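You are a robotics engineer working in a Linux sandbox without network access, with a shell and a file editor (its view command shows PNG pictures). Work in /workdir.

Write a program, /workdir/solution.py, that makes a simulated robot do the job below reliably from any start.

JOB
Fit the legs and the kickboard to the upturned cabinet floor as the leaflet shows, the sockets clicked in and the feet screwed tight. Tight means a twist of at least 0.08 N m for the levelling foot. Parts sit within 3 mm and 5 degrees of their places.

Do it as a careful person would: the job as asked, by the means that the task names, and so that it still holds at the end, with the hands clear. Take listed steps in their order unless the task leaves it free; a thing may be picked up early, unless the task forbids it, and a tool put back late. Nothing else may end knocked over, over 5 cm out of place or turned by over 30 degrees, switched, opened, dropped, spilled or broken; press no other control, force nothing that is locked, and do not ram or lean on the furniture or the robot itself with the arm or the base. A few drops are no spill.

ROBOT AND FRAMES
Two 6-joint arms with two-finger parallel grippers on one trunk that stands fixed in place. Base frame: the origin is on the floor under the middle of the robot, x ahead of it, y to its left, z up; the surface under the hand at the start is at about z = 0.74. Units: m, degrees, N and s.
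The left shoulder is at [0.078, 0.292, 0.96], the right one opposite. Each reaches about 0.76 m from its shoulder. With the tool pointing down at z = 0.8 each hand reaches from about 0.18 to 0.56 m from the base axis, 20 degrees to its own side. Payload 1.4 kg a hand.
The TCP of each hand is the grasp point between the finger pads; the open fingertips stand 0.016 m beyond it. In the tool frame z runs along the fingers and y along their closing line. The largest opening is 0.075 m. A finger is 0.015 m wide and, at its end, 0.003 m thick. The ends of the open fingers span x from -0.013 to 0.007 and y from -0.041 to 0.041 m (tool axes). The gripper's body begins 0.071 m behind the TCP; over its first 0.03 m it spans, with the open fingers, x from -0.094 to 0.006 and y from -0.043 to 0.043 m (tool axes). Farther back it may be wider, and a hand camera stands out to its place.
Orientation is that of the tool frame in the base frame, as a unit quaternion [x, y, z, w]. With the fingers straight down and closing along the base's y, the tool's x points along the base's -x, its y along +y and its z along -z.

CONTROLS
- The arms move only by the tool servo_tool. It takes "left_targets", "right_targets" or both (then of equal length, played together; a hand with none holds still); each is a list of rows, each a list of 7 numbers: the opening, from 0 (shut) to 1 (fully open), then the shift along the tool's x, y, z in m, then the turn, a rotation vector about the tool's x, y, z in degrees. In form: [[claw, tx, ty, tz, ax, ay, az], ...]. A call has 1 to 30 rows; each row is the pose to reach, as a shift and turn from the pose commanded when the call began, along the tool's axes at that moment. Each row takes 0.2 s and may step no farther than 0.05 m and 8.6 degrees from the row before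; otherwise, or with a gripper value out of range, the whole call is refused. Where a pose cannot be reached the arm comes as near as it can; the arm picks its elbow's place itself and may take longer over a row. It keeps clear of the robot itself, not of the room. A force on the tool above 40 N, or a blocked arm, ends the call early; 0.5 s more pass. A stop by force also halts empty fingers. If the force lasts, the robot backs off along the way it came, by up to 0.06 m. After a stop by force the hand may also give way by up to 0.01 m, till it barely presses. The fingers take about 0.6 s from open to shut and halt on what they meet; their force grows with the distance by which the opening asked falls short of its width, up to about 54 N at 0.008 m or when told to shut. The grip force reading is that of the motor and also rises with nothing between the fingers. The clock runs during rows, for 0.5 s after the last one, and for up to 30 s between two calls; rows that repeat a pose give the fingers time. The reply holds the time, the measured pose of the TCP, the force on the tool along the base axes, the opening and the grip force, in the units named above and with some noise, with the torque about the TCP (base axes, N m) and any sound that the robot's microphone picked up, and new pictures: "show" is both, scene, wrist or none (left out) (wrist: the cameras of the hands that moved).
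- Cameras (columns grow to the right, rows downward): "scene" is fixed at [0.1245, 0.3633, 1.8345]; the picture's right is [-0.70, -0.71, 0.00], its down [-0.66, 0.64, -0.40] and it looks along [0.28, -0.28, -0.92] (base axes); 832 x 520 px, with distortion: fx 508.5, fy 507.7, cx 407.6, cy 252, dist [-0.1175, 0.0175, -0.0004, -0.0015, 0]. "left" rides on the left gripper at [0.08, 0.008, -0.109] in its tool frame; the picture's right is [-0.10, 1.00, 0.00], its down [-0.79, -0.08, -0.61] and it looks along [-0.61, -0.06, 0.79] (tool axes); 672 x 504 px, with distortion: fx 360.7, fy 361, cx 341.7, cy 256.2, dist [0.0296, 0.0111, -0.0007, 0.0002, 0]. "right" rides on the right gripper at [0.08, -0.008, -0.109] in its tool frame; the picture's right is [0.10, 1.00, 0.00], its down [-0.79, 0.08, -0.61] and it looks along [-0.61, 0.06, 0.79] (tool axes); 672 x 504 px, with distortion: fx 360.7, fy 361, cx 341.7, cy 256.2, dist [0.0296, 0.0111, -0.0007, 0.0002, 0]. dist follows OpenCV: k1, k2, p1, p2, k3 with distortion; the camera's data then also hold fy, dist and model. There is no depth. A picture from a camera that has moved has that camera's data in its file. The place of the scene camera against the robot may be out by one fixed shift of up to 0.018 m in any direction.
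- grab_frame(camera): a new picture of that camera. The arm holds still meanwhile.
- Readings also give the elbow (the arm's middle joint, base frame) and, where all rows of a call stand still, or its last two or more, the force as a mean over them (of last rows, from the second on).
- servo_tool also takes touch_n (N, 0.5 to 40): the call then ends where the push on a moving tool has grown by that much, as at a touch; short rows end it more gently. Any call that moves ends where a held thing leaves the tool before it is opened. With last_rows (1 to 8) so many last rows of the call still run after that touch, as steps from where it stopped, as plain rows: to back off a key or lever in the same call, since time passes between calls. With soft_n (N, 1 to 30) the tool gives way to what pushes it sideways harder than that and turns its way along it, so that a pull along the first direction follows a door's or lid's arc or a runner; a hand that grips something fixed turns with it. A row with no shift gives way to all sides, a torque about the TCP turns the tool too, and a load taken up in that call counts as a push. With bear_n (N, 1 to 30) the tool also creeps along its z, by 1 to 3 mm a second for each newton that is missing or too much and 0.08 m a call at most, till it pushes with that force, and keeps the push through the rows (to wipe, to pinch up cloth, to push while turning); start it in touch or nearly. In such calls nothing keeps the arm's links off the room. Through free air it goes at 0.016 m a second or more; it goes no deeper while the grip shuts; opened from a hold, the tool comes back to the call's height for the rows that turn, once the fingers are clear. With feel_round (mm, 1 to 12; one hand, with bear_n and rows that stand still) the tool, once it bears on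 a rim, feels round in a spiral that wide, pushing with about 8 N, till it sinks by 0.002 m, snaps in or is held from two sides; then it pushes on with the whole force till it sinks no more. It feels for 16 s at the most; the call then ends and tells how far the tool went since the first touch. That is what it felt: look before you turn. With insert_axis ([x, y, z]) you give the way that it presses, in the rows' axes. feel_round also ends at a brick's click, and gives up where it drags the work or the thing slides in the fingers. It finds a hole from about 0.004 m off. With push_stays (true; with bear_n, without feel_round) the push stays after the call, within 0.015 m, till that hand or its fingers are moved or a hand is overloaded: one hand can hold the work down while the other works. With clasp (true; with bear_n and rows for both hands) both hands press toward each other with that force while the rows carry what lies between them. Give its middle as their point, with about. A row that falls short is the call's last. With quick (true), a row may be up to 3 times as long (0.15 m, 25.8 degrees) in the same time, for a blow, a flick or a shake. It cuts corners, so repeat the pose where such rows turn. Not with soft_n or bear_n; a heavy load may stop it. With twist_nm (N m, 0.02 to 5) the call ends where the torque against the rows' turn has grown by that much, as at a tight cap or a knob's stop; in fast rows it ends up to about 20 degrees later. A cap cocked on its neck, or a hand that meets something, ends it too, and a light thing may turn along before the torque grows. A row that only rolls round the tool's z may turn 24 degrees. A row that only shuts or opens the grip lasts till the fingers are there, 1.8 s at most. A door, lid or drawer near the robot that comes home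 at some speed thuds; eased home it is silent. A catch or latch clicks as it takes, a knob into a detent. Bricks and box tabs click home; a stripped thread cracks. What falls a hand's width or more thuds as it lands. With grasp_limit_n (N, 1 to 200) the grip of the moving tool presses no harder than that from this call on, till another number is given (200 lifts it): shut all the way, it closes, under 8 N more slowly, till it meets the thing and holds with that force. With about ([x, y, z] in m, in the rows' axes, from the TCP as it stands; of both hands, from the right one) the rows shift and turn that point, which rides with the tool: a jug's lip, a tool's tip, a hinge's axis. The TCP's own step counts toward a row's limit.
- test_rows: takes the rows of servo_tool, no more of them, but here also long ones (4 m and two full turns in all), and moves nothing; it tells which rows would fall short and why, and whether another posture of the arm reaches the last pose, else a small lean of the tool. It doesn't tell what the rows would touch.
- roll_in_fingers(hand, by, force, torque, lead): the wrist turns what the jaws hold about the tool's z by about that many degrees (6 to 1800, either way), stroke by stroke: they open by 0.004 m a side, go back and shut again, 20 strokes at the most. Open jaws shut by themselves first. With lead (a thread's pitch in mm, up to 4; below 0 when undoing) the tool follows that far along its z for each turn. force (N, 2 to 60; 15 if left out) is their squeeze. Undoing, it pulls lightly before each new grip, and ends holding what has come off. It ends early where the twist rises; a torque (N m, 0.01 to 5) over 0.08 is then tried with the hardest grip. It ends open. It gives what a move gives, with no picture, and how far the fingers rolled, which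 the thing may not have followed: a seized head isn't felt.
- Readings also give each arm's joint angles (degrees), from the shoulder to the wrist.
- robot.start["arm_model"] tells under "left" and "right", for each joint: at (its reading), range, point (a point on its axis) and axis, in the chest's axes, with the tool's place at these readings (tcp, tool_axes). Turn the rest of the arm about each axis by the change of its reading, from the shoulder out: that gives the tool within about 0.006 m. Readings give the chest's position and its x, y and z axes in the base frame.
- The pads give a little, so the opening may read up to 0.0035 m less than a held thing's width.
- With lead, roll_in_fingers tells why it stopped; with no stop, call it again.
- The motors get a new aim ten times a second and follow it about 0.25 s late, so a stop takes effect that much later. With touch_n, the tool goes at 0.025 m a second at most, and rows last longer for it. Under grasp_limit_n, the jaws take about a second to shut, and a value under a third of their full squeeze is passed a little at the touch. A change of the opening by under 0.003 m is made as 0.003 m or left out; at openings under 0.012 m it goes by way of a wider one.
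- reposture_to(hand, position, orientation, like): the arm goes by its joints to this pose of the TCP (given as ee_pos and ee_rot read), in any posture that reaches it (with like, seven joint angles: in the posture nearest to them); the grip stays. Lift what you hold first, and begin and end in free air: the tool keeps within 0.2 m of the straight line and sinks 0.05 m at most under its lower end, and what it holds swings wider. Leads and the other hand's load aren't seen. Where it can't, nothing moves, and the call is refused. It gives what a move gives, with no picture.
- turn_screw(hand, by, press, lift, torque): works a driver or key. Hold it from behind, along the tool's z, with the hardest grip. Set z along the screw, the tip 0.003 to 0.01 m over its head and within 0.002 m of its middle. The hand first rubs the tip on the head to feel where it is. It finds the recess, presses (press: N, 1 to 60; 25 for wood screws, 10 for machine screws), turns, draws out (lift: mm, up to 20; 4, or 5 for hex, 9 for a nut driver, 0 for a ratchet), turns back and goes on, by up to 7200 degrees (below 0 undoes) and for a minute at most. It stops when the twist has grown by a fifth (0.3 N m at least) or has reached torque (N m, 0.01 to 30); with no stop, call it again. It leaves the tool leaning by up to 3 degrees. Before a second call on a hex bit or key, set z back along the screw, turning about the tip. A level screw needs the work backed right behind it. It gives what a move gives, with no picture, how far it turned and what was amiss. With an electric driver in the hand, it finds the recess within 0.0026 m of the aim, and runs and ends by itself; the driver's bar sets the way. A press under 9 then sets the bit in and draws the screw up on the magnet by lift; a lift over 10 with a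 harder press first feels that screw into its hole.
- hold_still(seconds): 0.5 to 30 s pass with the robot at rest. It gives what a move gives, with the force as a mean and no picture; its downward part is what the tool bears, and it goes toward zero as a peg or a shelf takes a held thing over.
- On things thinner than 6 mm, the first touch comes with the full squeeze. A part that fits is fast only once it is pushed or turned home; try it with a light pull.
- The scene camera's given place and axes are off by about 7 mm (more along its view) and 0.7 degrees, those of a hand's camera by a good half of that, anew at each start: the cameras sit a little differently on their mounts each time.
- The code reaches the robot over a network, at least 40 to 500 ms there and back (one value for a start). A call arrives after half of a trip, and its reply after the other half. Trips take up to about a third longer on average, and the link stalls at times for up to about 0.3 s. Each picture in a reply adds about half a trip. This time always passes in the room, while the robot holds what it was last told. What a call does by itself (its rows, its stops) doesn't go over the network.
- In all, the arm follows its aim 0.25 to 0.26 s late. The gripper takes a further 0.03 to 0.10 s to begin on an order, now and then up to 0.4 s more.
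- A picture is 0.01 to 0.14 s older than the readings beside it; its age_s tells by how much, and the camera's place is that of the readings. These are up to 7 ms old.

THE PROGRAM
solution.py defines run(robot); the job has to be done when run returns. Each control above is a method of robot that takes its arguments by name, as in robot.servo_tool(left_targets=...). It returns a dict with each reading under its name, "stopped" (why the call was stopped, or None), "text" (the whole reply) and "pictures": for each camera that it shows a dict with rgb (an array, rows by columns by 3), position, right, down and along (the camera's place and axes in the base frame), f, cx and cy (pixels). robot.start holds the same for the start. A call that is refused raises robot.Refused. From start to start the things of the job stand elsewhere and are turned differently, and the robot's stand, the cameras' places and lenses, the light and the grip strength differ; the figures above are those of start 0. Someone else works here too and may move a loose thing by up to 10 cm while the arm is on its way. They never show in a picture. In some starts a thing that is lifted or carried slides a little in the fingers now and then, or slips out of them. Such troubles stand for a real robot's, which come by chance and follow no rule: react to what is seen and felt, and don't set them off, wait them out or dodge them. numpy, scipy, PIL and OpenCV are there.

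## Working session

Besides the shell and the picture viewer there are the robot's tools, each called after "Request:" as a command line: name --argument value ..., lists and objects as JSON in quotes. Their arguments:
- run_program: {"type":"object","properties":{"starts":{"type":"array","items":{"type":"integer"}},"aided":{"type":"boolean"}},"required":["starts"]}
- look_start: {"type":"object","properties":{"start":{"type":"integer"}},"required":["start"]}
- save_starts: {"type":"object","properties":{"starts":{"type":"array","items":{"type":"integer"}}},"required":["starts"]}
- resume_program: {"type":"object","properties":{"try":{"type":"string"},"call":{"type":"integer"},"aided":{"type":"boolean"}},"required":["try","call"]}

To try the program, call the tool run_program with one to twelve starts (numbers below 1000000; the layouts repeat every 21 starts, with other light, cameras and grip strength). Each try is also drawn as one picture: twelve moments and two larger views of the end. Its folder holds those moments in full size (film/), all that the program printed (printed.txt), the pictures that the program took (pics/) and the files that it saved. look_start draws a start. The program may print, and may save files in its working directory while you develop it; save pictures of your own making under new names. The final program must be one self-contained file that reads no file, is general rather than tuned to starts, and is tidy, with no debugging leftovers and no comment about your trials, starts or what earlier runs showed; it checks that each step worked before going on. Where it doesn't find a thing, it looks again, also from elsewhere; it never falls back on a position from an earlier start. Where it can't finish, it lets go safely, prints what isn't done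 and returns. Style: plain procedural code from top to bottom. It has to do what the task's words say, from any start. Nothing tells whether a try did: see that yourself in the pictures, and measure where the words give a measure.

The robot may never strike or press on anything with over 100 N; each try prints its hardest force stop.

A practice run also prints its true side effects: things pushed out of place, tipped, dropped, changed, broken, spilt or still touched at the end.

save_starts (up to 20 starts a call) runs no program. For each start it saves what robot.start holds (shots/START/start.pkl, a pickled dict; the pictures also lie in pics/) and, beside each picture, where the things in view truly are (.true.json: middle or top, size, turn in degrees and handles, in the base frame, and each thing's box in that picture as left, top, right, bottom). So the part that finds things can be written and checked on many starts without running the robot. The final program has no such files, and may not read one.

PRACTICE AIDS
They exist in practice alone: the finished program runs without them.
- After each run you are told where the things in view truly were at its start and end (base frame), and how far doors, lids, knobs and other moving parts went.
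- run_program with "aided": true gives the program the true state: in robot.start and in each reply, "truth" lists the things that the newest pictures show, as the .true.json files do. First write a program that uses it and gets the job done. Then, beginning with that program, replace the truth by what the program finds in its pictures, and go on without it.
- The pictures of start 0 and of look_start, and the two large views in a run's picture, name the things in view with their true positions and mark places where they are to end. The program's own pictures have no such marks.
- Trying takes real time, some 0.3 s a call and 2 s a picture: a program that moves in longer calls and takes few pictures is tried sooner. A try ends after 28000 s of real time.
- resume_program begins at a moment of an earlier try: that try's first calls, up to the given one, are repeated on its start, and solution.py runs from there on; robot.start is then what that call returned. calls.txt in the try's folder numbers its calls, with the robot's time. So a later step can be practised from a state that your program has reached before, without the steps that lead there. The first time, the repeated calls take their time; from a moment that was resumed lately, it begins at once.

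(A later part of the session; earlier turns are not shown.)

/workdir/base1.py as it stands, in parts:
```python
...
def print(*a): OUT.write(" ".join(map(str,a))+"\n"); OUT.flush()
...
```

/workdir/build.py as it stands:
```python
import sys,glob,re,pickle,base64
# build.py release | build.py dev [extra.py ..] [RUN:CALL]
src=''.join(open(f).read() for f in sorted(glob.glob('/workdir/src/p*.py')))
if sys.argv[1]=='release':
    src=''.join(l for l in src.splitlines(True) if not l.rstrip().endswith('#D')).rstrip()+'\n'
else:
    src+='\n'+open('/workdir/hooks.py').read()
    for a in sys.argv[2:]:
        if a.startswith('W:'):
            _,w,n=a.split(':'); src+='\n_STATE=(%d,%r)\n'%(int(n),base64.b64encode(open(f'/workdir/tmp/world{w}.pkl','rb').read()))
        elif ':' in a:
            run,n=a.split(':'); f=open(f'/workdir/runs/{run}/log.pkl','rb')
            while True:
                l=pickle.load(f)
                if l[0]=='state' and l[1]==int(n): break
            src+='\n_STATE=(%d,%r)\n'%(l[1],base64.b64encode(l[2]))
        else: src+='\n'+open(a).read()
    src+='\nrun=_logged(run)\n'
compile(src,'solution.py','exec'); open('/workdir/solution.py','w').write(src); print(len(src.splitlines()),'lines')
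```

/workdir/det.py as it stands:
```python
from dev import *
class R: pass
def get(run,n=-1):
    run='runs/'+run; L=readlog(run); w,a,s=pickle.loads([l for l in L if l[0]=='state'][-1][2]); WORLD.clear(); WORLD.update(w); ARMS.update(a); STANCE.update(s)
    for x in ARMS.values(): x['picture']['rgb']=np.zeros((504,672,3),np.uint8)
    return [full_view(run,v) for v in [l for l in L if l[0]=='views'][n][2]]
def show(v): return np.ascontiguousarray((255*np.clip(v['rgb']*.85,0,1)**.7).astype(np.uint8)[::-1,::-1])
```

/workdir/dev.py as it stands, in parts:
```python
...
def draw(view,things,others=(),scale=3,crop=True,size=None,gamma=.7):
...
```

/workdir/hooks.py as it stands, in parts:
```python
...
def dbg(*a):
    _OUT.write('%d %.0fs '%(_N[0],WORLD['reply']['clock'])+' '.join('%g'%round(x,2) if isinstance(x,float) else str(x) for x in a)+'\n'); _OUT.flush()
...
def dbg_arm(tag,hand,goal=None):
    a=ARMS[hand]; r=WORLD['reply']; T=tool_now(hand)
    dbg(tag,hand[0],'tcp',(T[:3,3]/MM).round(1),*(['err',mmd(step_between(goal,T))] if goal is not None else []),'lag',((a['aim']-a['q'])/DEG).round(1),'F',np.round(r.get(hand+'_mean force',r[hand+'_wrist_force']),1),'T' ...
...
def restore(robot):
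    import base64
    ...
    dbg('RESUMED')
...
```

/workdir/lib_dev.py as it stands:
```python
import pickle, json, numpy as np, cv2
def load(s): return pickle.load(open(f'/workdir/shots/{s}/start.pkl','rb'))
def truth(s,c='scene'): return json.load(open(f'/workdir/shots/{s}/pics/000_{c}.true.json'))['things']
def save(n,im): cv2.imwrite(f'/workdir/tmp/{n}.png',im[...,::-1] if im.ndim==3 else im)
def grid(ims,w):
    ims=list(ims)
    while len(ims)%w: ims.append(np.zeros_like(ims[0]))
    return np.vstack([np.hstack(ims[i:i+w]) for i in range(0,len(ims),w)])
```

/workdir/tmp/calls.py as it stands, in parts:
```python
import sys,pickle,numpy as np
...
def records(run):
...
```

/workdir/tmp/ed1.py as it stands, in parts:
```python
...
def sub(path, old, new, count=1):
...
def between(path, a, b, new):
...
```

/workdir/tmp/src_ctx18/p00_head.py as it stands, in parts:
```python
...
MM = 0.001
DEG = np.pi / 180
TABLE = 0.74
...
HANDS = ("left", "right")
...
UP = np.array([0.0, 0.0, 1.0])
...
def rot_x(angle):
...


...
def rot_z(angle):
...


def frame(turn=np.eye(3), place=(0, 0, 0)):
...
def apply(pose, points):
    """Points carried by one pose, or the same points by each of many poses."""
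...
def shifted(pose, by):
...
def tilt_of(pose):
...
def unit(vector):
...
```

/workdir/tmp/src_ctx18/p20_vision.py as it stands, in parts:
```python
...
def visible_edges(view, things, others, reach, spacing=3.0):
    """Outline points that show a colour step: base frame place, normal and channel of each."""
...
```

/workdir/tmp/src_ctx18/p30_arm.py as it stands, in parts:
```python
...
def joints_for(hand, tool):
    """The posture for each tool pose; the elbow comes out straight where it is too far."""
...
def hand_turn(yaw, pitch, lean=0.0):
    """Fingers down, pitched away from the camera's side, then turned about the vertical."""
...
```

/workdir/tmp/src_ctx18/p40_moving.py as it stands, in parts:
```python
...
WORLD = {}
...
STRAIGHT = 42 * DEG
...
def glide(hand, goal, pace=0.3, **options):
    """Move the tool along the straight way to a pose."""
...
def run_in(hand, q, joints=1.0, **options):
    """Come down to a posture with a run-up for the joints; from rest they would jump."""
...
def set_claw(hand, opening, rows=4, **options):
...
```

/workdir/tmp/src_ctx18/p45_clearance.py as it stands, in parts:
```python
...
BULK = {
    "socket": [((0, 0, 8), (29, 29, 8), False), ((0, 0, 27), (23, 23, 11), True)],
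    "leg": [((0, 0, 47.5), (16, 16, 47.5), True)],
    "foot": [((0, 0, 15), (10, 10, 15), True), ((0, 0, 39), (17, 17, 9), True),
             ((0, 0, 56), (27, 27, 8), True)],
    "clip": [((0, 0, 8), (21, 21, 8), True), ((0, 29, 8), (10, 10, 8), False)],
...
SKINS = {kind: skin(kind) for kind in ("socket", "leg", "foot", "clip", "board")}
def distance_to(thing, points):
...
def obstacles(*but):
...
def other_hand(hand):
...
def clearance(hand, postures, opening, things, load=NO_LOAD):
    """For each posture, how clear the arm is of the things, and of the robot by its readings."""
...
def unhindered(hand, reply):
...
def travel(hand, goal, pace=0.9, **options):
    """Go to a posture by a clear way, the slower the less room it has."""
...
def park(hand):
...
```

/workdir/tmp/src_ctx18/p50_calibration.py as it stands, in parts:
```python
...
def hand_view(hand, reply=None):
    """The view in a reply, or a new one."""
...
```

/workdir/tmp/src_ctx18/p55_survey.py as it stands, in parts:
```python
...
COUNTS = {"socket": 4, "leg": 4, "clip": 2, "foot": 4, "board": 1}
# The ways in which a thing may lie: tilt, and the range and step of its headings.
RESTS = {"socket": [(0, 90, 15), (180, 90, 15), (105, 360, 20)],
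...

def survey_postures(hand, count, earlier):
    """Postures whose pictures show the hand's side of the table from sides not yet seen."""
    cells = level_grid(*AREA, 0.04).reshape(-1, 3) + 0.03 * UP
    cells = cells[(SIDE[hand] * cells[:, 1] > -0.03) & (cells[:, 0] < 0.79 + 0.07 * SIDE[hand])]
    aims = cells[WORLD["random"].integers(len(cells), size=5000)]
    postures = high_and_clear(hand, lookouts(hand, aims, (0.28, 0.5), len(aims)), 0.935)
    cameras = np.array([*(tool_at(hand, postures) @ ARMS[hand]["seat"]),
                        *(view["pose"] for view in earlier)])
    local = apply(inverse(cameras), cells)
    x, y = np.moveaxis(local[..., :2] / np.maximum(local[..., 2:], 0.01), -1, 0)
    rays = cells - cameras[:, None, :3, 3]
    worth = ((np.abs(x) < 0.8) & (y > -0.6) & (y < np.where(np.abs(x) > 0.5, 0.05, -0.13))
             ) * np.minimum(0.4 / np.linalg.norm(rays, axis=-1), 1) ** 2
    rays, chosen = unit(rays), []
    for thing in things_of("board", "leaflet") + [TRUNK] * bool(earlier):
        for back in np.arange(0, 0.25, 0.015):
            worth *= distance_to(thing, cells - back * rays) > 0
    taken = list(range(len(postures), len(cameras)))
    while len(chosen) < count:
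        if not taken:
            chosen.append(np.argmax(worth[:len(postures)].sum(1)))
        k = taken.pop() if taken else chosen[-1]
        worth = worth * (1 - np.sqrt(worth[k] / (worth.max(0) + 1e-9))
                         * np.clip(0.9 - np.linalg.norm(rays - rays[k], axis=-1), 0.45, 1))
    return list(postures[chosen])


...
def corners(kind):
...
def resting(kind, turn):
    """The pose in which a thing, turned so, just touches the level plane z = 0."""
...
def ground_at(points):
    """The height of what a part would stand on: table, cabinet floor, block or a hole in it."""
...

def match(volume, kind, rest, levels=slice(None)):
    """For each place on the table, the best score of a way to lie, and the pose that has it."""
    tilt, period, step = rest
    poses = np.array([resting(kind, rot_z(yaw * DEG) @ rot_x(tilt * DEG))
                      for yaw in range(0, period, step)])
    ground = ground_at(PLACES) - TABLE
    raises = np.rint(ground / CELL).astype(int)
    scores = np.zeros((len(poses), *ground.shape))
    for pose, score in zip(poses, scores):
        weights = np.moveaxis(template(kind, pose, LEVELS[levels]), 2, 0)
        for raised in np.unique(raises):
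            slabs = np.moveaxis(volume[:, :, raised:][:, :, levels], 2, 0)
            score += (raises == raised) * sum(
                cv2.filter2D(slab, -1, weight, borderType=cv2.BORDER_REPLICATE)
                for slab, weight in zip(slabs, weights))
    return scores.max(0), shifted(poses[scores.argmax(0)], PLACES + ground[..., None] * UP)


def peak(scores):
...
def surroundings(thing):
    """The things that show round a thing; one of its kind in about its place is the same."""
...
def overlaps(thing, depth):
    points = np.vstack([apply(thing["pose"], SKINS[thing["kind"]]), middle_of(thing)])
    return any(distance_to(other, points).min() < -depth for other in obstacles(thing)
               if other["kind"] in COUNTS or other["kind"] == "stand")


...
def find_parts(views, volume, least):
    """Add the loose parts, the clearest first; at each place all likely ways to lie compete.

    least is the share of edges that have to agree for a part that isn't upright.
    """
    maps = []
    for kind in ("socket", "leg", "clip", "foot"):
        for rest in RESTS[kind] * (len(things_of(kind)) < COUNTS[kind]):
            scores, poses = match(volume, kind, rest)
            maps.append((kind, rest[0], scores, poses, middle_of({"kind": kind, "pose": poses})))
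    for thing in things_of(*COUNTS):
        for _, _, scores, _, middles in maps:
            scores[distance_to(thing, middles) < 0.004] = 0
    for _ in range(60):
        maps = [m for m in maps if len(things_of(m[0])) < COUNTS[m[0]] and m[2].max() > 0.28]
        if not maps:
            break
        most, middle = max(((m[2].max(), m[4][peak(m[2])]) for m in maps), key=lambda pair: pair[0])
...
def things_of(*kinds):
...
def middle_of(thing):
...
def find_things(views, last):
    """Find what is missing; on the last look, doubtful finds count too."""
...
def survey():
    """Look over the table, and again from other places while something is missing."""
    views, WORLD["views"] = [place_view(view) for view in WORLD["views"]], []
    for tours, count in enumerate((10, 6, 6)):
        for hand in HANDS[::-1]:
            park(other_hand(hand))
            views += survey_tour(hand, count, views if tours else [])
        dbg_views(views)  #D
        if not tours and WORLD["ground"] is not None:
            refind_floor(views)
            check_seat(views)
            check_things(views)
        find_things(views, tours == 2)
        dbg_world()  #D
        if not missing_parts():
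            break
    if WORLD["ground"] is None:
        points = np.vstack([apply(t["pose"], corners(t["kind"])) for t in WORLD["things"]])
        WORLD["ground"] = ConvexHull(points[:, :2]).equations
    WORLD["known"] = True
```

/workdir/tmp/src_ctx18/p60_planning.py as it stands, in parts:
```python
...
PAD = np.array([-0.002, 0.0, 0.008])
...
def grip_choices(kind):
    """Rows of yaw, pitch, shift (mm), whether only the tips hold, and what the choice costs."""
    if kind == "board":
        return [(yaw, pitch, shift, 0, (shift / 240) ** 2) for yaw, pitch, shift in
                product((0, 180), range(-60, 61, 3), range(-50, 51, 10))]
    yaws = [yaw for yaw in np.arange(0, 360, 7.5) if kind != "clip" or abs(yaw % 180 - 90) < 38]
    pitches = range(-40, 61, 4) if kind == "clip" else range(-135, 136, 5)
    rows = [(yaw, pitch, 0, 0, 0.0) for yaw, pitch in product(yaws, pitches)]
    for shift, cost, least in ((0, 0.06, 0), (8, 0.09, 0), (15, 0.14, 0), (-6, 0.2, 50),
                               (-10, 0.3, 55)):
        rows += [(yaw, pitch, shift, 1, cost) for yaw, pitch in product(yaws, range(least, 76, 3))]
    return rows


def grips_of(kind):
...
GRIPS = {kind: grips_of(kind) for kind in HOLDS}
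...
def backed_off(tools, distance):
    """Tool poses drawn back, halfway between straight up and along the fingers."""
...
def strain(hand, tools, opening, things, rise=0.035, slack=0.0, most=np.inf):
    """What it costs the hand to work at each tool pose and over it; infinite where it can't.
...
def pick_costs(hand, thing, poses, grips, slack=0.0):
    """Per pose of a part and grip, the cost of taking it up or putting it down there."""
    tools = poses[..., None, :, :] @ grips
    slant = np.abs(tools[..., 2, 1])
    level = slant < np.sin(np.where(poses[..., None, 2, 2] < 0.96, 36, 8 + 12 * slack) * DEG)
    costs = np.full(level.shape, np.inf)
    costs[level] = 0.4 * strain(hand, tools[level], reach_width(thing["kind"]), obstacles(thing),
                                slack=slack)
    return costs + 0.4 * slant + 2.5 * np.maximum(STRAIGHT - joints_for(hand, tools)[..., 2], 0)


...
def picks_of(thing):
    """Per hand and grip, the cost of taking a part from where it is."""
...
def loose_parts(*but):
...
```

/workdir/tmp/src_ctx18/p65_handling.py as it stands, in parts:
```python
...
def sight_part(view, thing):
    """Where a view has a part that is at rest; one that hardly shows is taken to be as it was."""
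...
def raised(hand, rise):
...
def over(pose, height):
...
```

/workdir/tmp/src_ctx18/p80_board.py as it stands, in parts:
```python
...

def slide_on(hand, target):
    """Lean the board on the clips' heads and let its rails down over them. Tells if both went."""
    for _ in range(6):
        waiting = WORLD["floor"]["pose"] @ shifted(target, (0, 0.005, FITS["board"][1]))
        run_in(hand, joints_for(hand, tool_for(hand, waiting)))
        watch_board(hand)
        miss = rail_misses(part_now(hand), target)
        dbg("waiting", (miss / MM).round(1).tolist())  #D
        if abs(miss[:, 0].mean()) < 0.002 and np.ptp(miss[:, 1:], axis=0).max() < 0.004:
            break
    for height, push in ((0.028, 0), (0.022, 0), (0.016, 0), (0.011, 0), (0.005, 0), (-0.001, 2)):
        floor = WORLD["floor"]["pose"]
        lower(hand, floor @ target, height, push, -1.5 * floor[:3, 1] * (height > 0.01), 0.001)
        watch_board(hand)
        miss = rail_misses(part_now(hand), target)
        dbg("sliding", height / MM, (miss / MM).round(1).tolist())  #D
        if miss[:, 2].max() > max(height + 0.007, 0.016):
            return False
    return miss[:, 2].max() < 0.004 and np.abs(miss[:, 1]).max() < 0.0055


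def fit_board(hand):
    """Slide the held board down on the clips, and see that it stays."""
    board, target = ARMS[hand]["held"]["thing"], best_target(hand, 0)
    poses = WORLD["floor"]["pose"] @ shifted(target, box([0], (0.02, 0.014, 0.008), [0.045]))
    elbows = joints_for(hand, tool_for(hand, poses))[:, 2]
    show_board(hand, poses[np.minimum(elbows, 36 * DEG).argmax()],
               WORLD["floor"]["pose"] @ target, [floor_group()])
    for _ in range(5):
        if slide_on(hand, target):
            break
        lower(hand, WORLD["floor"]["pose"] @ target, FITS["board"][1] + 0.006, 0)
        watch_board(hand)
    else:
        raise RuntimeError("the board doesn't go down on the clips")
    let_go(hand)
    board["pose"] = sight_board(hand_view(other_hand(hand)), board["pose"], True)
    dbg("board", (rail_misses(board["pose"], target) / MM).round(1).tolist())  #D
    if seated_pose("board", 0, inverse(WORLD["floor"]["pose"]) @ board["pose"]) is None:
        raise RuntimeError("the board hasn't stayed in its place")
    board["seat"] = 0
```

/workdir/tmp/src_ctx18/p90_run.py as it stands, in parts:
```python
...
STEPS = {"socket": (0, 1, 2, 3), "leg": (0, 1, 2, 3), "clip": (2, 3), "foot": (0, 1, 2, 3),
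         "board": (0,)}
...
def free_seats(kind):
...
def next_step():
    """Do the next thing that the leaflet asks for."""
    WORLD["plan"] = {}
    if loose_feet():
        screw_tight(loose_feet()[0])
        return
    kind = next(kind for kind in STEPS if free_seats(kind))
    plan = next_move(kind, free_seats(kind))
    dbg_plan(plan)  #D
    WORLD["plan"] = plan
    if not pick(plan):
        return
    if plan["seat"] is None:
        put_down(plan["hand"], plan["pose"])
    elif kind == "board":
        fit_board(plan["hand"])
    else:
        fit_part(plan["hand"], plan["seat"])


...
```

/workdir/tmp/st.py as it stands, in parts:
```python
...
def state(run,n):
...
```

View /workdir/tmp/a.png

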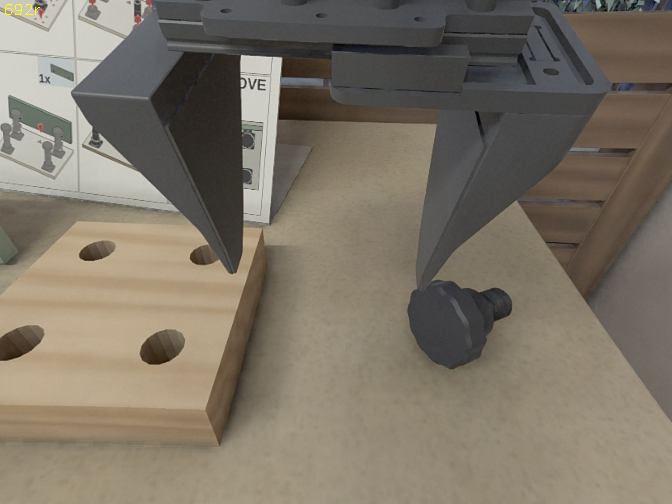

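```bash
cd /workdir/tmp; export OMP_NUM_THREADS=1 OPENBLAS_NUM_THREADS=1; cat > e.py <<'E'
from ed1 import *
S='../src/p55_survey.py'
between(S,'# The ways in which a thing may lie','def survey_postures','''# The ways in which a thing may lie: roll, tilt, and the range and step of its headings.
RESTS = {"socket": [(0, 0, 90, 15), (0, 180, 90, 15), (0, 105, 360, 20)],
         "leg": [(0, 0, 1, 1), (0, 90, 360, 15)],
         "foot": [(0, 0, 1, 1), (0, 180, 1, 1)] + [(0, tilt, 360, 20) for tilt in (50, 68, 85)],
         "clip": [(0, 0, 360, 15), (106, 90, 360, 20), (0, 90, 180, 20), (180, 90, 180, 20)],
         "board": [(0, 0, 180, 3)], "block": [(0, 0, 90, 3)], "leaflet": [(0, 0, 180, 2)],
         "floor": [(0, 0, 180, 2)]}


''')
sub(S,'''    tilt, period, step = rest
    poses = np.array([resting(kind, rot_z(yaw * DEG) @ rot_x(tilt * DEG))
''','''    roll, tilt, period, step = rest
    poses = np.array([resting(kind, rot_z(yaw * DEG) @ rot_x(tilt * DEG) @ rot_z(roll * DEG))
''')
sub(S,'maps.append((kind, rest[0], scores','maps.append((kind, rest[1], scores')
sub(S,'''    points = np.vstack([apply(thing["pose"], SKINS[thing["kind"]]), middle_of(thing)])
''','''    cores = MM * np.array([middle for middle, _, _ in BULK[thing["kind"]]])
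    points = apply(thing["pose"], np.vstack([SKINS[thing["kind"]], cores]))
''')
sub(S,'''def match(volume''','''def settled(thing):
    """A part's pose, put on what it stands on if it is measured about there."""
    points = apply(thing["pose"], corners(thing["kind"]))
    gap = (points[:, 2] - ground_at(points)).min()
    return over(thing["pose"], -gap * (abs(gap) < 0.006))


def match(volume''')
sub(S,'''    if WORLD["ground"] is None:
        points''','''    for thing in loose_parts(*things_of("board")):
        thing["pose"] = settled(thing)
    if WORLD["ground"] is None:
        points''')
P='../src/p60_planning.py'
sub(P,'''    """Rows of yaw, pitch, shift (mm), whether only the tips hold, and what the choice costs."""''',
'''    """Rows of yaw, pitch, shift (mm), how nearly only the tips hold, and what the choice costs."""''')
sub(P,'''        rows += [(yaw, pitch, shift, 1, cost) for yaw, pitch in product(yaws, range(least, 76, 3))]
''','''        rows += [(yaw, pitch, shift, 1, cost) for yaw, pitch in product(yaws, range(least, 76, 3))]
    for shift, cost in ((-4, 0.27), (-7, 0.32), (-10, 0.4)):
        rows += [(yaw, pitch, shift, 1.5, cost) for yaw, pitch in product(yaws, range(64, 69))]
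''')
sub(P,'''    return costs + 0.4 * slant + 2.5 * np.maximum(STRAIGHT - joints_for(hand, tools)[..., 2], 0)
''','''    stretch = np.maximum(STRAIGHT - joints_for(hand, tools)[..., 2], 0)
    beyond = np.maximum(stretch - 9 * DEG, 0) * (thing["kind"] != "board")
    return costs + 0.4 * slant + 2.5 * stretch + 4 * beyond
''')
sub(P,'''    """Per pose of a part and grip, the cost of taking it up or putting it down there."""
''','''    """Per pose of a part and grip, the cost of taking it up or putting it down there.

    With a nearly straight elbow the hand falls short of where it is sent.
    """
''')
B='../src/p80_board.py'
sub(B,'def slide_on(hand, target):','def slide_on(hand, target, lean):')
sub(B,'-1.5 * floor[:3, 1]','-lean * floor[:3, 1]')
sub(B,'''    for _ in range(5):
        if slide_on(hand, target):''','''    for lean in (1.5, 3.0, 4.0, 2.0, 3.0):
        if slide_on(hand, target, lean):''')
H='../src/p65_handling.py'
open(H,'a').write('''def lay_flat(clip):
    """Tip a clip that stands on its edge over with the shut fingers; it is then looked for anew."""
    points = apply(clip["pose"], corners("clip") * (1, 1, 0) + 0.0077 * UP)
    top = points[points[:, 2].argmax()] - 0.009 * UP
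    ways = np.outer((1, -1), unit(clip["pose"][:3, 2] * (1, 1, 0)))[:, None]
    turns = hand_turn(*np.array(list(product(range(0, 360, 10), range(0, 61, 5)))).T * DEG)
    starts = frame(turns, top - 0.026 * ways) @ frame(place=(0.002, 0, -0.016))
    ends = shifted(starts, 0.04 * ways)
    free = np.min([distance_to(t, middle_of(clip) + 0.035 * ways) for t in obstacles(clip)], 0)
    costs = np.array([strain(hand, starts, 0.0, obstacles(), 0.05, 0.5)
                      + strain(hand, ends, 0.0, obstacles(clip), 0.05, 0.5) for hand in HANDS])
    if not np.isfinite(costs.min()):
        raise RuntimeError("no hand can lay a clip flat")
    side, way, turn = peak(-costs - 20 * np.maximum(0.04 - free, 0))
    hand = HANDS[side]
    dbg("LAY FLAT", hand, ways[way], free.ravel(), (joints_for(hand, starts[way, turn]) / DEG).round())  #D
    park(other_hand(hand))
    reply = travel(hand, joints_for(hand, backed_off(starts[way, turn], 0.05)), claw=1.0, rest=2,
                   show="wrist")
    change = sight_part(hand_view(hand, reply), clip)[:3, 3] - clip["pose"][:3, 3]
    set_claw(hand, 0.0)
    run_in(hand, joints_for(hand, shifted(starts[way, turn], change)))
    dbg_arm("beside", hand, shifted(starts[way, turn], change))  #D
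    unhindered(hand, glide(hand, shifted(ends[way, turn], change), 0.1))
    dbg_arm("pushed", hand, shifted(ends[way, turn], change))  #D
    unhindered(hand, glide(hand, raised(hand, 0.05)))
    WORLD["things"], WORLD["known"] = obstacles(clip), False


''')
R='../src/p90_run.py'
sub(R,'''    kind = next(kind for kind in STEPS if free_seats(kind))
''','''    for clip in filter(is_fallen, things_of("clip")):
        lay_flat(clip)
        return
    kind = next(kind for kind in STEPS if free_seats(kind))
''')
E
python3 e.py; tail -c 300 ../src/p65_handling.py | cat -A | tail -5; grep -n -B3 "def lay_flat" ../src/p65_handling.py; cat ../dev.py | head -20
cat > n3.py <<'E'
from st import *
state('049_start122',243)
for dx in (0,-3,3,6):
  state('049_start122',243)
  t=[t for t in loose_parts() if t['kind']=='socket'][0]; t['pose']=shifted(settled(t),(dx*MM,0,0)); print(middle_of(t))
  for sl in (0,0.5):
    WORLD['slack']=sl
    c=picks_of(t)['left']; G,gc=GRIPS['socket']
    for k in np.argsort(c)[:3]:
        T=t['pose']@G[k]; print('  ',sl,round(c[k],2),gc[k],'slant %.0f'%(np.arccos(-T[2,2])/DEG),(apply(G[k],PAD)/MM).round(),(joints_for('left',T)/DEG).round(), (clearance('left',joints_for('left',T)[None],.066,obstacles(t))[0]/MM).round(1),'tcp z',T[2,3].round(4))
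E
python3 n3.py
```

```text
    dbg_arm("pushed", hand, shifted(ends[way, turn], change))  #D$
    unhindered(hand, glide(hand, raised(hand, 0.05)))$
    WORLD["things"], WORLD["known"] = obstacles(clip), False$
$
$
299-    thing["pose"] = frame(seen[:3, :3], (*seen[:2, 3], pose[2, 3]))
300-
301-
302:def lay_flat(clip):
import glob as _g, pickle, json, sys
from lib_dev import *
for _f in sorted(_g.glob('/workdir/src/p*.py')): exec(compile(open(_f).read(),_f,'exec'))
np.set_printoptions(suppress=True,linewidth=200,precision=2)
def rep_cam(p):
    U,_,V=np.linalg.svd(np.array([p['right'],p['down'],p['along']]).T); return frame(U@V,p['position'])
def rep_tool(r,h): return frame(Rotation.from_quat(r[h+'_ee_rot']).as_matrix(),r[h+'_ee_pos'])
def draw(view,things,others=(),scale=3,crop=True,size=None,gamma=.7):
    pts,n,c=visible_edges(view,list(things),list(others),2,1.5); U=project(view,pts)
    im=(255*np.clip(colours_of(view)*.85,0,1)**gamma).astype(np.uint8)
    if crop:
        m=project(view,apply(things[0]['pose'],np.vstack([p['points'] for p in SHAPES[things[0]['kind']]]))); lo,hi=m.min(0),m.max(0); c=(lo+hi)/2; half=min(max(hi-lo)/2+12,330); scale=(size or 380)/2/half; o=c-half; sz=(size or 380,)*2
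    else: o=np.zeros(2); sz=(int(im.shape[1]*scale),int(im.shape[0]*scale))
    im=cv2.warpAffine(im,np.array([[scale,0,-o[0]*scale],[0,scale,-o[1]*scale]]),sz,flags=cv2.INTER_CUBIC)
    for u in (U-o)*scale: cv2.circle(im,(int(u[0]*16),int(u[1]*16)),10,(255,0,0),-1,cv2.LINE_AA,4)
    return im
def readlog(run):
    f=open(f'/workdir/{run}/log.pkl','rb'); out=[]
    while True:
        try: out.append(pickle.load(f))
[0.797 0.246 0.759]
   0 0.71 0.4 slant 66 [-9.  4. 42.] [ 4. 81. 42. -8. 90.  0.] [0.8] tcp z 0.7834
   0 0.71 0.4 slant 65 [-9.  4. 42.] [ 4. 82. 40. -6. 90.  0.] [3.8] tcp z 0.7836
   0 0.76 0.3 slant 64 [-9.  4. 38.] [ 4. 83. 37. -4. 90.  0.] [2.9] tcp z 0.7798
   0.5 0.71 0.4 slant 66 [-9.  4. 42.] [ 4. 81. 42. -8. 90.  0.] [0.8] tcp z 0.7834
   0.5 0.71 0.4 slant 65 [-9.  4. 42.] [ 4. 82. 40. -6. 90.  0.] [3.8] tcp z 0.7836
   0.5 0.76 0.3 slant 64 [-9.  4. 38.] [ 4. 83. 37. -4. 90.  0.] [2.9] tcp z 0.7798
[0.794 0.246 0.759]
   0 0.61 0.4 slant 65 [-9.  4. 42.] [ 4. 81. 43. -7. 90.  0.] [3.8] tcp z 0.7836
   0 0.61 0.3 slant 64 [-9.  4. 38.] [ 4. 82. 40. -5. 90.  0.] [2.9] tcp z 0.7798
   0 0.63 0.32 slant 66 [-6.  3. 42.] [ 4. 81. 42. -8. 90.  0.] [0.8] tcp z 0.7834
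   0.5 0.61 0.4 slant 65 [-9.  4. 42.] [ 4. 81. 43. -7. 90.  0.] [3.8] tcp z 0.7836
   0.5 0.61 0.3 slant 64 [-9.  4. 38.] [ 4. 82. 40. -5. 90.  0.] [2.9] tcp z 0.7798
   0.5 0.63 0.32 slant 66 [-6.  3. 42.] [ 4. 81. 42. -8. 90.  0.] [0.8] tcp z 0.7834
[0.8   0.246 0.759]
   0 0.84 0.4 slant 66 [-9.  4. 42.] [ 4. 83. 39. -7. 90.  0.] [0.8] tcp z 0.7834
   0 0.86 0.4 slant 65 [-9.  4. 42.] [ 4. 83. 37. -4. 90.  0.] [3.8] tcp z 0.7836
   0 0.92 0.32 slant 66 [-6.  3. 42.] [ 4. 84. 36. -5. 90.  0.] [0.8] tcp z 0.7834
   0.5 0.84 0.4 slant 66 [-9.  4. 42.] [ 4. 83. 39. -7. 90.  0.] [0.8] tcp z 0.7834
   0.5 0.86 0.4 slant 65 [-9.  4. 42.] [ 4. 83. 37. -4. 90.  0.] [3.8] tcp z 0.7836
   0.5 0.92 0.32 slant 66 [-6.  3. 42.] [ 4. 84. 36. -5. 90.  0.] [0.8] tcp z 0.7834
[0.803 0.246 0.759]
   0 1.0 0.4 slant 66 [-9.  4. 42.] [ 4. 84. 36. -5. 90.  0.] [0.8] tcp z 0.7834
   0 1.03 0.4 slant 65 [-9.  4. 42.] [ 4. 85. 33. -2. 90.  0.] [3.8] tcp z 0.7836
   0 1.09 0.4 slant 66 [-9.  5. 42.] [ 2. 85. 34. -4. 82. -4.] [0.8] tcp z 0.7834
   0.5 1.0 0.4 slant 66 [-9.  4. 42.] [ 4. 84. 36. -5. 90.  0.] [0.8] tcp z 0.7834
   0.5 1.03 0.4 slant 65 [-9.  4. 42.] [ 4. 85. 33. -2. 90.  0.] [3.8] tcp z 0.7836
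   0.5 1.09 0.4 slant 66 [-9.  5. 42.] [ 2. 85. 34. -4. 82. -4.] [0.8] tcp z 0.7834
```

```bash
cd /workdir/tmp; export OMP_NUM_THREADS=1 OPENBLAS_NUM_THREADS=1; cat > e.py <<'E'
from ed1 import *
P='../src/p60_planning.py'
sub(P,'(-10, 0.3, 55)','(-10, 0.5, 55)')
sub(P,'((-4, 0.27), (-7, 0.32), (-10, 0.4))','((-4, 0.3), (-7, 0.44), (-10, 0.64))')
sub(P,'range(64, 69)','range(63, 68)')
E
python3 e.py; python3 n3.py | grep -v "^   0.5"; cat > n4.py <<'E'
import sys,time; sys.path.insert(0,'/workdir')
import os; os.chdir('/workdir')
from det import *
import dev
dev.dbg=lambda *a: print('  ',*[round(float(x),2) if isinstance(x,(float,np.floating)) else x for x in a]) if '-v' in sys.argv else None
for n in (1,2,3):
    V=get('049_start116',n); t=time.time(); find_things(V,False); print(n,len(V),time.time()-t,[(t['kind'],(middle_of(t)/MM).round(),round(tilt_of(t['pose'])/DEG),round(t.get('share',0),2),t['pose'][2,:3].round(2)) for t in things_of('clip')])
E
python3 n4.py
```

```text
[0.797 0.246 0.759]
   0 0.89 0.44 slant 66 [-6.  3. 42.] [ 4. 83. 39. -7. 90.  0.] [0.8] tcp z 0.7834
   0 0.9 0.44 slant 65 [-6.  3. 42.] [ 4. 83. 37. -4. 90.  0.] [3.8] tcp z 0.7836
   0 0.9 0.3 slant 66 [-4.  2. 42.] [ 4. 84. 36. -5. 90.  0.] [0.8] tcp z 0.7834
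[0.794 0.246 0.759]
   0 0.75 0.3 slant 66 [-4.  2. 42.] [ 4. 83. 39. -7. 90.  0.] [0.8] tcp z 0.7834
   0 0.75 0.44 slant 66 [-6.  3. 42.] [ 4. 81. 42. -8. 90.  0.] [0.8] tcp z 0.7834
   0 0.75 0.44 slant 65 [-6.  3. 42.] [ 4. 82. 40. -6. 90.  0.] [3.8] tcp z 0.7836
[0.8   0.246 0.759]
   0 1.04 0.44 slant 66 [-6.  3. 42.] [ 4. 84. 36. -5. 90.  0.] [0.8] tcp z 0.7834
   0 1.07 0.44 slant 65 [-6.  3. 42.] [ 4. 85. 33. -2. 90.  0.] [3.8] tcp z 0.7836
   0 1.08 0.64 slant 66 [-9.  4. 42.] [ 4. 83. 39. -7. 90.  0.] [0.8] tcp z 0.7834
[0.803 0.246 0.759]
   0 1.24 0.64 slant 66 [-9.  4. 42.] [ 4. 84. 36. -5. 90.  0.] [0.8] tcp z 0.7834
   0 1.27 0.64 slant 65 [-9.  4. 42.] [ 4. 85. 33. -2. 90.  0.] [3.8] tcp z 0.7836
   0 1.28 0.44 slant 66 [-6.  3. 42.] [ 4. 86. 32. -3. 90.  0.] [0.8] tcp z 0.7834
1 20 14.074978351593018 [('clip', array([ 385., -129.,  792.]), 0, np.float64(0.77), array([0., 0., 1.])), ('clip', array([ 255., -378.,  759.]), 90, np.float64(0.83), array([ 0.95, -0.3 , -0.01]))]
2 32 42.92050361633301 [('clip', array([ 385., -129.,  792.]), 0, np.float64(0.77), array([0., 0., 1.])), ('clip', array([ 254., -375.,  763.]), 90, np.float64(0.82), array([ 0.98, -0.21,  0.01]))]
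3 44 135.4385244846344 [('clip', array([ 385., -129.,  792.]), 0, np.float64(0.77), array([0., 0., 1.]))]
```

```bash
cd /workdir; export OMP_NUM_THREADS=1 OPENBLAS_NUM_THREADS=1; diff -r tmp/src_ctx18 src | grep -c '^[<>]'; diff -rq tmp/src_ctx18 src
cat > tmp/n5.py <<'E'
import sys,time; sys.path.insert(0,'/workdir')
import os; os.chdir('/workdir')
from det import *
import dev
dev.dbg=lambda *a: None
V=get('049_start116',1); find_things(V,False)
t=[t for t in things_of('clip') if 'seat' not in t][0]
print(t['pose'].round(3),t['share'],(apply(t['pose'],corners('clip'))[:,2].min()-TABLE)/MM)
ims=[]
for v in V:
    if len(visible_edges(v,[t],surroundings(t),4,6.0)[0])>8: ims.append(draw(v,[t],surroundings(t),size=330)[::-1,::-1])
while len(ims)%4: ims.append(ims[0]*0)
cv2.imwrite('tmp/a.png',np.vstack([np.hstack(ims[i:i+4]) for i in range(0,len(ims),4)])[...,::-1])
E
python3 tmp/n5.py
```

```text
86
Files tmp/src_ctx18/p55_survey.py and src/p55_survey.py differ
Files tmp/src_ctx18/p60_planning.py and src/p60_planning.py differ
Files tmp/src_ctx18/p65_handling.py and src/p65_handling.py differ
Files tmp/src_ctx18/p80_board.py and src/p80_board.py differ
Files tmp/src_ctx18/p90_run.py and src/p90_run.py differ
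[[ 0.24  0.77 -0.6   0.26]
 [ 0.18  0.57  0.8  -0.38]
 [ 0.95 -0.3  -0.01  0.76]
 [ 0.    0.    0.    1.  ]] 0.8255002132385683 -2.604378687768527
```

View /workdir/tmp/a.png

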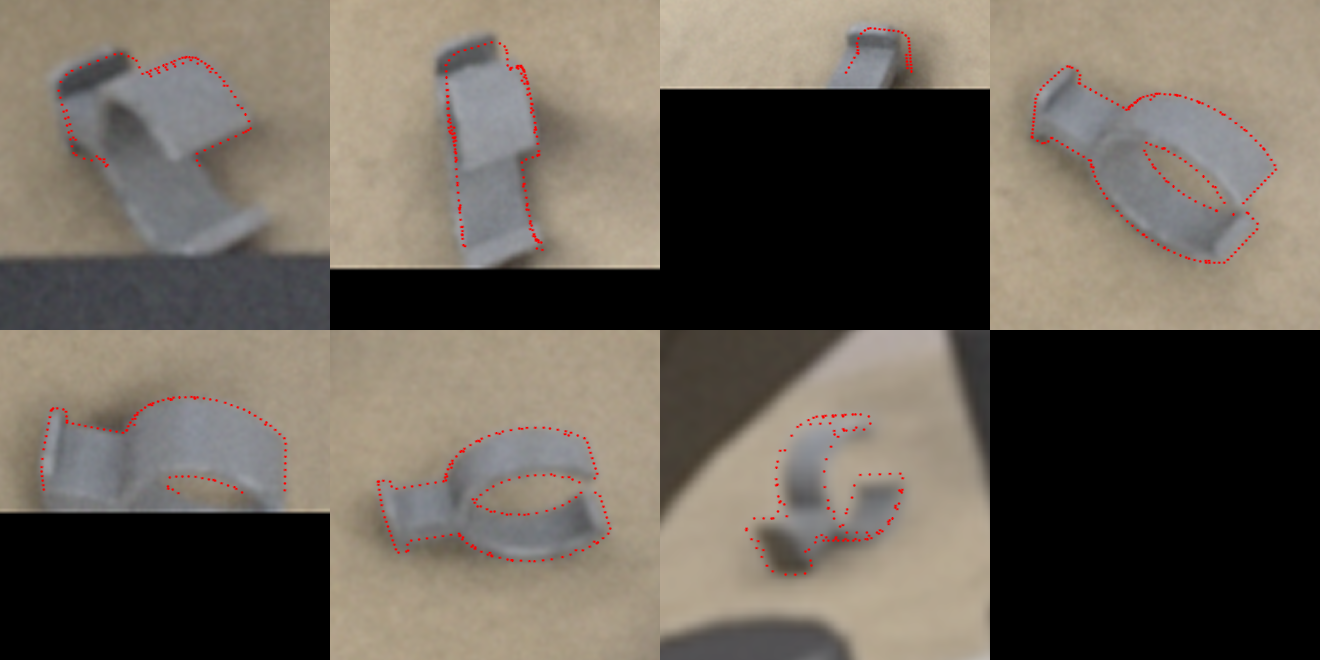

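```bash
cd /workdir; cat > exp61.py <<'E'
def undone():
    return ["clip"] if free_seats("clip") else []
E
python3 build.py dev exp61.py 049_start116:448
```

```text
3077 lines
```

Request:
resume_program --try "049_start116" --call 448 --aided true

```text
start 116: the program ran to its end; ended at 1647 s after 151 calls; force stops 0; side effects: none; picture: runs/051_start116/film.png
truly, at the start (base frame, m): cabinet floor middle [0.339, -0.006, 0.748], turned -88.0 degrees; cabinet leg middle [0.59, 0.279, 0.787], turned -59.0 degrees; cabinet leg middle [0.432, 0.317, 0.787], turned 66.0 degrees; cabinet leg middle [0.333, 0.432, 0.787], turned 78.0 degrees; cabinet leg middle [0.585, 0.064, 0.787], turned -92.0 degrees; plinth clip middle [0.271, -0.256, 0.748], turned -80.0 degrees; plinth clip middle [0.23, -0.349, 0.748], turned -92.0 degrees; green kickboard middle [0.509, 0.03, 0.803], turned -90.0 degrees; leg socket middle [0.292, 0.323, 0.759], turned -129.0 degrees; levelling foot middle [0.211, -0.085, 0.772], turned -124.0 degrees; leg socket middle [0.432, 0.417, 0.759], turned 121.0 degrees; levelling foot middle [0.308, -0.395, 0.772], turned -17.0 degrees; leg socket middle [0.576, 0.386, 0.759], turned 74.0 degrees; levelling foot middle [0.388, -0.406, 0.772], turned -8.0 degrees; leg socket middle [0.224, 0.471, 0.759], turned -31.0 degrees; levelling foot middle [0.58, -0.29, 0.772], turned 157.0 degrees
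truly, at the end (base frame, m): cabinet floor middle [0.339, -0.006, 0.748], turned -87.0 degrees; cabinet leg middle [0.385, 0.111, 0.808], turned -87.0 degrees; cabinet leg middle [0.27, -0.126, 0.809], turned 3.0 degrees; cabinet leg middle [0.258, 0.105, 0.809], turned 3.0 degrees; cabinet leg middle [0.396, -0.12, 0.809], turned -87.0 degrees; plinth clip middle [0.406, -0.119, 0.792], turned -87.0 degrees; plinth clip middle [0.395, 0.112, 0.792], turned -88.0 degrees; green kickboard middle [0.509, 0.03, 0.803], turned -90.0 degrees; leg socket middle [0.27, -0.125, 0.766], turned -177.0 degrees; levelling foot middle [0.211, -0.085, 0.772], turned -124.0 degrees; leg socket middle [0.386, 0.111, 0.765], turned 93.0 degrees; levelling foot middle [0.367, -0.042, 0.788], turned 46.0 degrees; leg socket middle [0.396, -0.119, 0.765], turned 3.0 degrees; levelling foot middle [0.388, -0.406, 0.772], turned -8.0 degrees; leg socket middle [0.259, 0.105, 0.765], turned -177.0 degrees; levelling foot middle [0.58, -0.29, 0.772], turned 157.0 degrees
Trouble: a clip isn't to be found.
All parts are fitted.
```

```bash
cd /workdir; grep -v -E "resync|confirm|s part|fit floor" runs/051_start116/out.txt | cut -c1-190 | head -50
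```

```text
448 1224s RESUMED
448 1224s STATE step
448 1224s TROUBLE a clip isn't to be found
493 1336s WORLD floor[332, -15, 748] block[429, -293, 762] board[507, 16, 803] stand[508, 16, 755] leaflet[725, -290, 872] foot[565, -306, 770] foot[359, -52, 788] foot[368, -416, 772] foot[
493 1336s STATE step
493 1336s LAY FLAT right [[-0.62  0.78 -0.  ]] [0.12 0.07] [-27.   9. 143.  21.  94.  23.]
498 1364s fit m clip 0.79 116 d [ 1.1  0.3 -1.2  1.2  0.5  0.6] sd [0.2 0.1 0.5 0.4 0.3 0.2] at [ 260.8 -383.6  759.9] -35.5 89.5
502 1376s beside r tcp [ 267.3 -397.4  787.3] err [ 0.4 -1.6  0.2 -0.3  0.1 -0.1] lag [ 0.5  0.7  1.  -1.3  0.8  0.8] F [-0.2 -1.4  3.2] T [0.11, 0.07, 0.05] o 0 0
503 1379s pushed r tcp [ 240.3 -362.8  786.2] err [-1.8  1.5 -0.8 -0.2  0.2 -0. ] lag [ 0.1 -0.8  0.4 -1.1  0.7  0.4] F [ 4.5 -2.9 -1.4] T [0.1, 0.07, 0.06] o 0 0.2
546 1497s WORLD floor[332, -15, 748] block[429, -293, 762] board[506, 15, 803] stand[508, 16, 755] leaflet[725, -290, 872] foot[564, -306, 771] foot[358, -52, 788] foot[370, -416, 772] foot[
546 1497s STATE step
546 1497s PLAN clip [ 238. -355.  748.] tilt 0 right seat None slant 0 pad [ 0.  0. 14.] [ -5.  10. 152.  19.  90. -66.] to [256.  18. 756.] tilt 0
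551 1526s fit m clip 0.71 169 d [ 1.6  0.4 -0.6 -0.1 -0.1 -0.3] sd [0.1 0.2 0.4 0.5 0.4 0.2] at [ 240.1 -354.5  739.4] -67.0 0.1
554 1531s fit m clip 0.67 177 d [ 1.  -0.   0.  -0.  -0.  -0.3] sd [0.1 0.2 0.3 0.4 0.4 0.2] at [ 241.1 -354.5  739.4] -67.3 0.2
554 1531s poised 16 r tcp [ 238.1 -356.   777.5] err [-1.   0.2  0.1 -0.  -0.3  0.2] lag [ 0.4  1.2  0.4 -0.9  1.   0.9] F [ 0.1 -1.7  3.3] T [0.06, 0.05, 0.04] o 62.1 0.1
555 1534s fit m clip 0.63 176 d [ 1.1 -0.2  0.4  0.  -0.  -0.3] sd [0.1 0.2 0.3 0.4 0.3 0.2] at [ 241.2 -354.7  739.8] -67.3 0.2
555 1534s at grasp r tcp [ 238.4 -356.3  760. ] err [-0.7 -0.1 -1.4 -0.   0.1 -0.1] lag [ 0.2  0.6  0.5 -0.6  0.5  0.8] F [-0.4 -0.7  3.2] T [0.03, 0.09, 0.03] o 62.1 0
557 1538s shut r tcp [ 238.5 -356.1  760.1] lag [ 0.1  0.5  0.1 -0.5  0.4  0.5] F [ 0.  -0.8  3. ] T [0.1, 0.03, 0.03] o 39.4 17.8
558 1540s lifted r tcp [ 240.4 -356.3  794.6] err [ 1.9 -0.2 -0.5  0.  -0.  -0.1] lag [ 0.1 -1.2 -1.   1.2  0.4  0.4] F [ 0.4 -1.6 -4.9] T [0.06, -0.06, 0.07] o 39.4 17.6
559 1546s fit m clip 0.88 149 d [ 1.1  0.3  0.9 -0.3 -0.9 -0.9] sd [0.3 0.1 0.4 0.3 0.3 0.1] at [269.2  -1.5 856.5] -150.5 2.2
564 1556s lower -1 0 err -0.5 -0.8 0.3 -0.1 -0 -0.3 lag 0.5 1.8 0.4 -1 1 0.7 F 1 -1 6 T -0.05 0.01 0.06
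565 1558s lower -3 0 err 1.1 1.1 0.1 0.2 -0.1 -0.2 lag 0.3 1.8 0.9 -1.3 0.6 -0.6 F -0 -1 6 T -0.1 -0.06 -0.07
567 1562s open r tcp [254.5  20.2 776.5] lag [ 0.2  0.8  0.2 -0.5  0.5 -0.1] F [ 0.2 -0.3  1.9] T [-0.01, 0.05, -0.03] o 62.3 0
568 1564s fit m clip 0.77 192 d [ 1.1 -0.3  1.2  0.  -0.  -0.6] sd [0.2 0.1 0.4 0.4 0.6 0.2] at [258.3  19.2 757.2] -150.6 0.0
568 1564s STATE step
568 1564s PLAN clip [258.  19. 764.] tilt 0 left seat 2 slant 12 pad [ 0.  0. 13.] [ 55.  29. 117.  24.  83. -35.]
572 1580s fit m clip 0.59 113 d [-3.4 -2.5 -1.1  0.  -0.  -0. ] sd [0.1 0.4 0.5 0.5 0.5 0.2] at [254.9  16.8 754.9] -150.6 0.1
575 1586s fit m clip 1.00 18 d [ 0.3 -0.9  0.   0.  -0.   0.2] sd [ 1.8 23.8 14.5 12.2  2.6  6.8] at [255.2  15.8 754.9] -150.4 0.1
575 1586s poised 16 l tcp [255.1  21.1 790. ] err [ 0.2 -1.  -0.9  0.1  0.  -0.1] lag [ 0.5  0.9  1.  -1.2  1.   0.7] F [1.4 0.8 3. ] T [0.01, 0.13, -0.11] o 62 0
576 1588s fit m clip 0.00 0 d [0. 0. 0. 0. 0. 0.] sd [50. 50. 50. 20. 20. 20.] at [254.9  16.8 754.9] -150.6 0.1
576 1588s at grasp l tcp [255.8  19.9 774.4] err [ 0.9 -0.5 -0.6 -0.1 -0.1 -0.1] lag [ 0.4  1.   0.9 -1.   0.6  0.9] F [ 0.6 -0.5  2.9] T [0.04, 0.08, -0.05] o 62 0.1
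577 1590s shut l tcp [255.8  19.9 774.4] lag [ 0.3  0.5  0.3 -0.5  0.5  0.4] F [-0.   0.9  2.1] T [0.07, 0.08, 0.0] o 40 12.3
578 1592s lifted l tcp [255.8  19.4 807.2] err [ 0.1 -0.4 -2.2  0.1 -0.  -0.1] lag [ 0.2 -1.7 -1.2  1.3  0.4  0.3] F [ 0.5  1.9 -3.8] T [-0.09, -0.02, -0.08] o 39.8 18.2
579 1598s fit m clip 0.89 128 d [-0.5  0.1  0.7  0.2 -0.2 -0.1] sd [0.3 0.2 0.3 0.3 0.3 0.2] at [339.1 134.1 886.9] -89.1 2.0
583 1605s hover clip 0 7.36 [-1.6  2.3  0. ]
585 1610s hover clip 1 7.23 [ 0.3 -1.3  0. ]
587 1614s hover clip 2 6.97 [-0.4 -0.8  0. ]
588 1616s dropped err -1.2 -0.7 -2.2 0.4 1.5 0.2 lag -0.2 1.3 0.4 -0.7 0.7 0.2 F -2 0 2 T -0.01 0.08 -0.05
589 1618s lower 65 0 err -1.9 2.2 58.4 0.9 0.6 0.3 lag -0.2 0.3 0.7 -1 0.8 -0.9 F 2 -2 2 T -0.01 0.14 0.07
589 1618s landed 0 err -1.4 2.4 -13.7 1.6 0.3 0.7 lag -0.2 0.3 0.7 -1 0.8 -0.9 F 2 -2 2 T -0.01 0.14 0.07
590 1621s lower 55 0 err 0.1 -0.2 53.1 0.3 -0.2 -0.1 lag -0.5 0.9 0.9 -0.8 -1.1 -0.7 F 0 -2 2 T 0.09 0.08 0.07
591 1624s lower 40 0 err -0.2 -0.3 41.7 0.1 -0.2 -0.2 lag -0.5 1.4 1 -1.4 -0.9 -0.3 F 0 -1 3 T 0.1 0.05 0.04
592 1628s lower 22 0 err 0.9 -0.9 22.3 0 -0.3 -0.1 lag -0.5 1.2 1 -1 -0.9 -0.4 F 0 -1 3 T 0.09 0.04 -0.02
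593 1631s lower 5 0 err -0.1 -0.3 5.9 -0 -0 -0 lag -0.4 1.3 1 -1.3 -0.7 -0.3 F 0 -1 3 T 0.07 0.01 0.05
594 1633s lower -1 4 err -1.3 0.4 1.4 0.2 0.2 -0 lag -0.2 2.5 1.7 -1.6 -0.2 -0.4 F 0 -1 10 T 0.24 0.05 0.02
595 1635s fit m clip 0.95 81 d [-0.3  0.3  0.4 -0.   0.1  0.5] sd [0.3 0.2 0.4 0.4 0.3 0.3] at [381.   99.9 784.1] -89.3 0.7
595 1635s pushed clip [-1.4  0.8  0.9 -0.6  0.1  0.1]
597 1638s open l tcp [378.9 101.3 802.2] lag [-0.1  0.5  0.4 -0.6 -0.2 -0.2] F [-0.8 -0.1  1.1] T [0.05, 0.02, 0.02] o 61.7 0.1
598 1641s fit m clip 0.90 143 d [-1.2  1.   1.4  0.7 -0.   0.3] sd [0.2 0.2 0.4 0.4 0.3 0.2] at [382.1  99.2 783.5] -89.0 0.5
598 1641s seated? clip [-1.  -1.2  1.4  0.   0.7 -0. ] 0.33
```

```bash
cd /workdir; cat > exp62.py <<'E'
def undone():
    return ["socket"] if free_seats("socket") else []
def dbg_resume(robot):
    restore(robot)
    for thing in loose_parts(*things_of("board")): thing["pose"] = settled(thing)
E
python3 build.py dev exp62.py 049_start122:243
```

```text
3080 lines
```

Request:
resume_program --try "049_start122" --call 243 --aided true

```text
start 122: the program ran to its end; ended at 760 s after 57 calls; force stops 0; side effects: none; picture: runs/052_start122/film.png
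truly, at the start (base frame, m): cabinet floor middle [0.439, -0.021, 0.748], turned -96.0 degrees; cabinet leg middle [0.447, 0.359, 0.787], turned -102.0 degrees; cabinet leg middle [0.452, 0.219, 0.787], turned 2.0 degrees; cabinet leg middle [0.569, 0.35, 0.787], turned 27.0 degrees; cabinet leg middle [0.426, 0.44, 0.787], turned 0.0 degrees; plinth clip middle [0.398, -0.341, 0.748], turned -68.0 degrees; plinth clip middle [0.317, -0.292, 0.748], turned 172.0 degrees; green kickboard middle [0.609, -0.02, 0.803], turned -90.0 degrees; leg socket middle [0.529, 0.266, 0.759], turned 54.0 degrees; levelling foot middle [0.457, -0.259, 0.783], turned -41.0 degrees; leg socket middle [0.811, 0.247, 0.759], turned -73.0 degrees; levelling foot middle [0.665, -0.316, 0.772], turned -29.0 degrees; leg socket middle [0.327, 0.284, 0.759], turned -138.0 degrees; levelling foot middle [0.372, -0.448, 0.772], turned 4.0 degrees; leg socket middle [0.7, 0.145, 0.759], turned -77.0 degrees; levelling foot middle [0.476, -0.454, 0.772], turned 130.0 degrees
truly, at the end (base frame, m): cabinet floor middle [0.438, -0.022, 0.748], turned -96.0 degrees; cabinet leg middle [0.447, 0.359, 0.787], turned -102.0 degrees; cabinet leg middle [0.452, 0.219, 0.787], turned 2.0 degrees; cabinet leg middle [0.569, 0.35, 0.787], turned 27.0 degrees; cabinet leg middle [0.426, 0.44, 0.787], turned 0.0 degrees; plinth clip middle [0.398, -0.341, 0.748], turned -68.0 degrees; plinth clip middle [0.317, -0.292, 0.748], turned 172.0 degrees; green kickboard middle [0.609, -0.02, 0.803], turned -90.0 degrees; leg socket middle [0.501, 0.088, 0.765], turned 84.0 degrees; levelling foot middle [0.457, -0.259, 0.783], turned -41.0 degrees; leg socket middle [0.353, -0.129, 0.766], turned 174.0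 degrees; levelling foot middle [0.665, -0.316, 0.772], turned -29.0 degrees; levelling foot middle [0.372, -0.448, 0.772], turned 4.0 degrees; leg socket middle [0.479, -0.141, 0.766], turned -6.0 degrees; levelling foot middle [0.476, -0.454, 0.772], turned 130.0 degrees
All parts are fitted.
```

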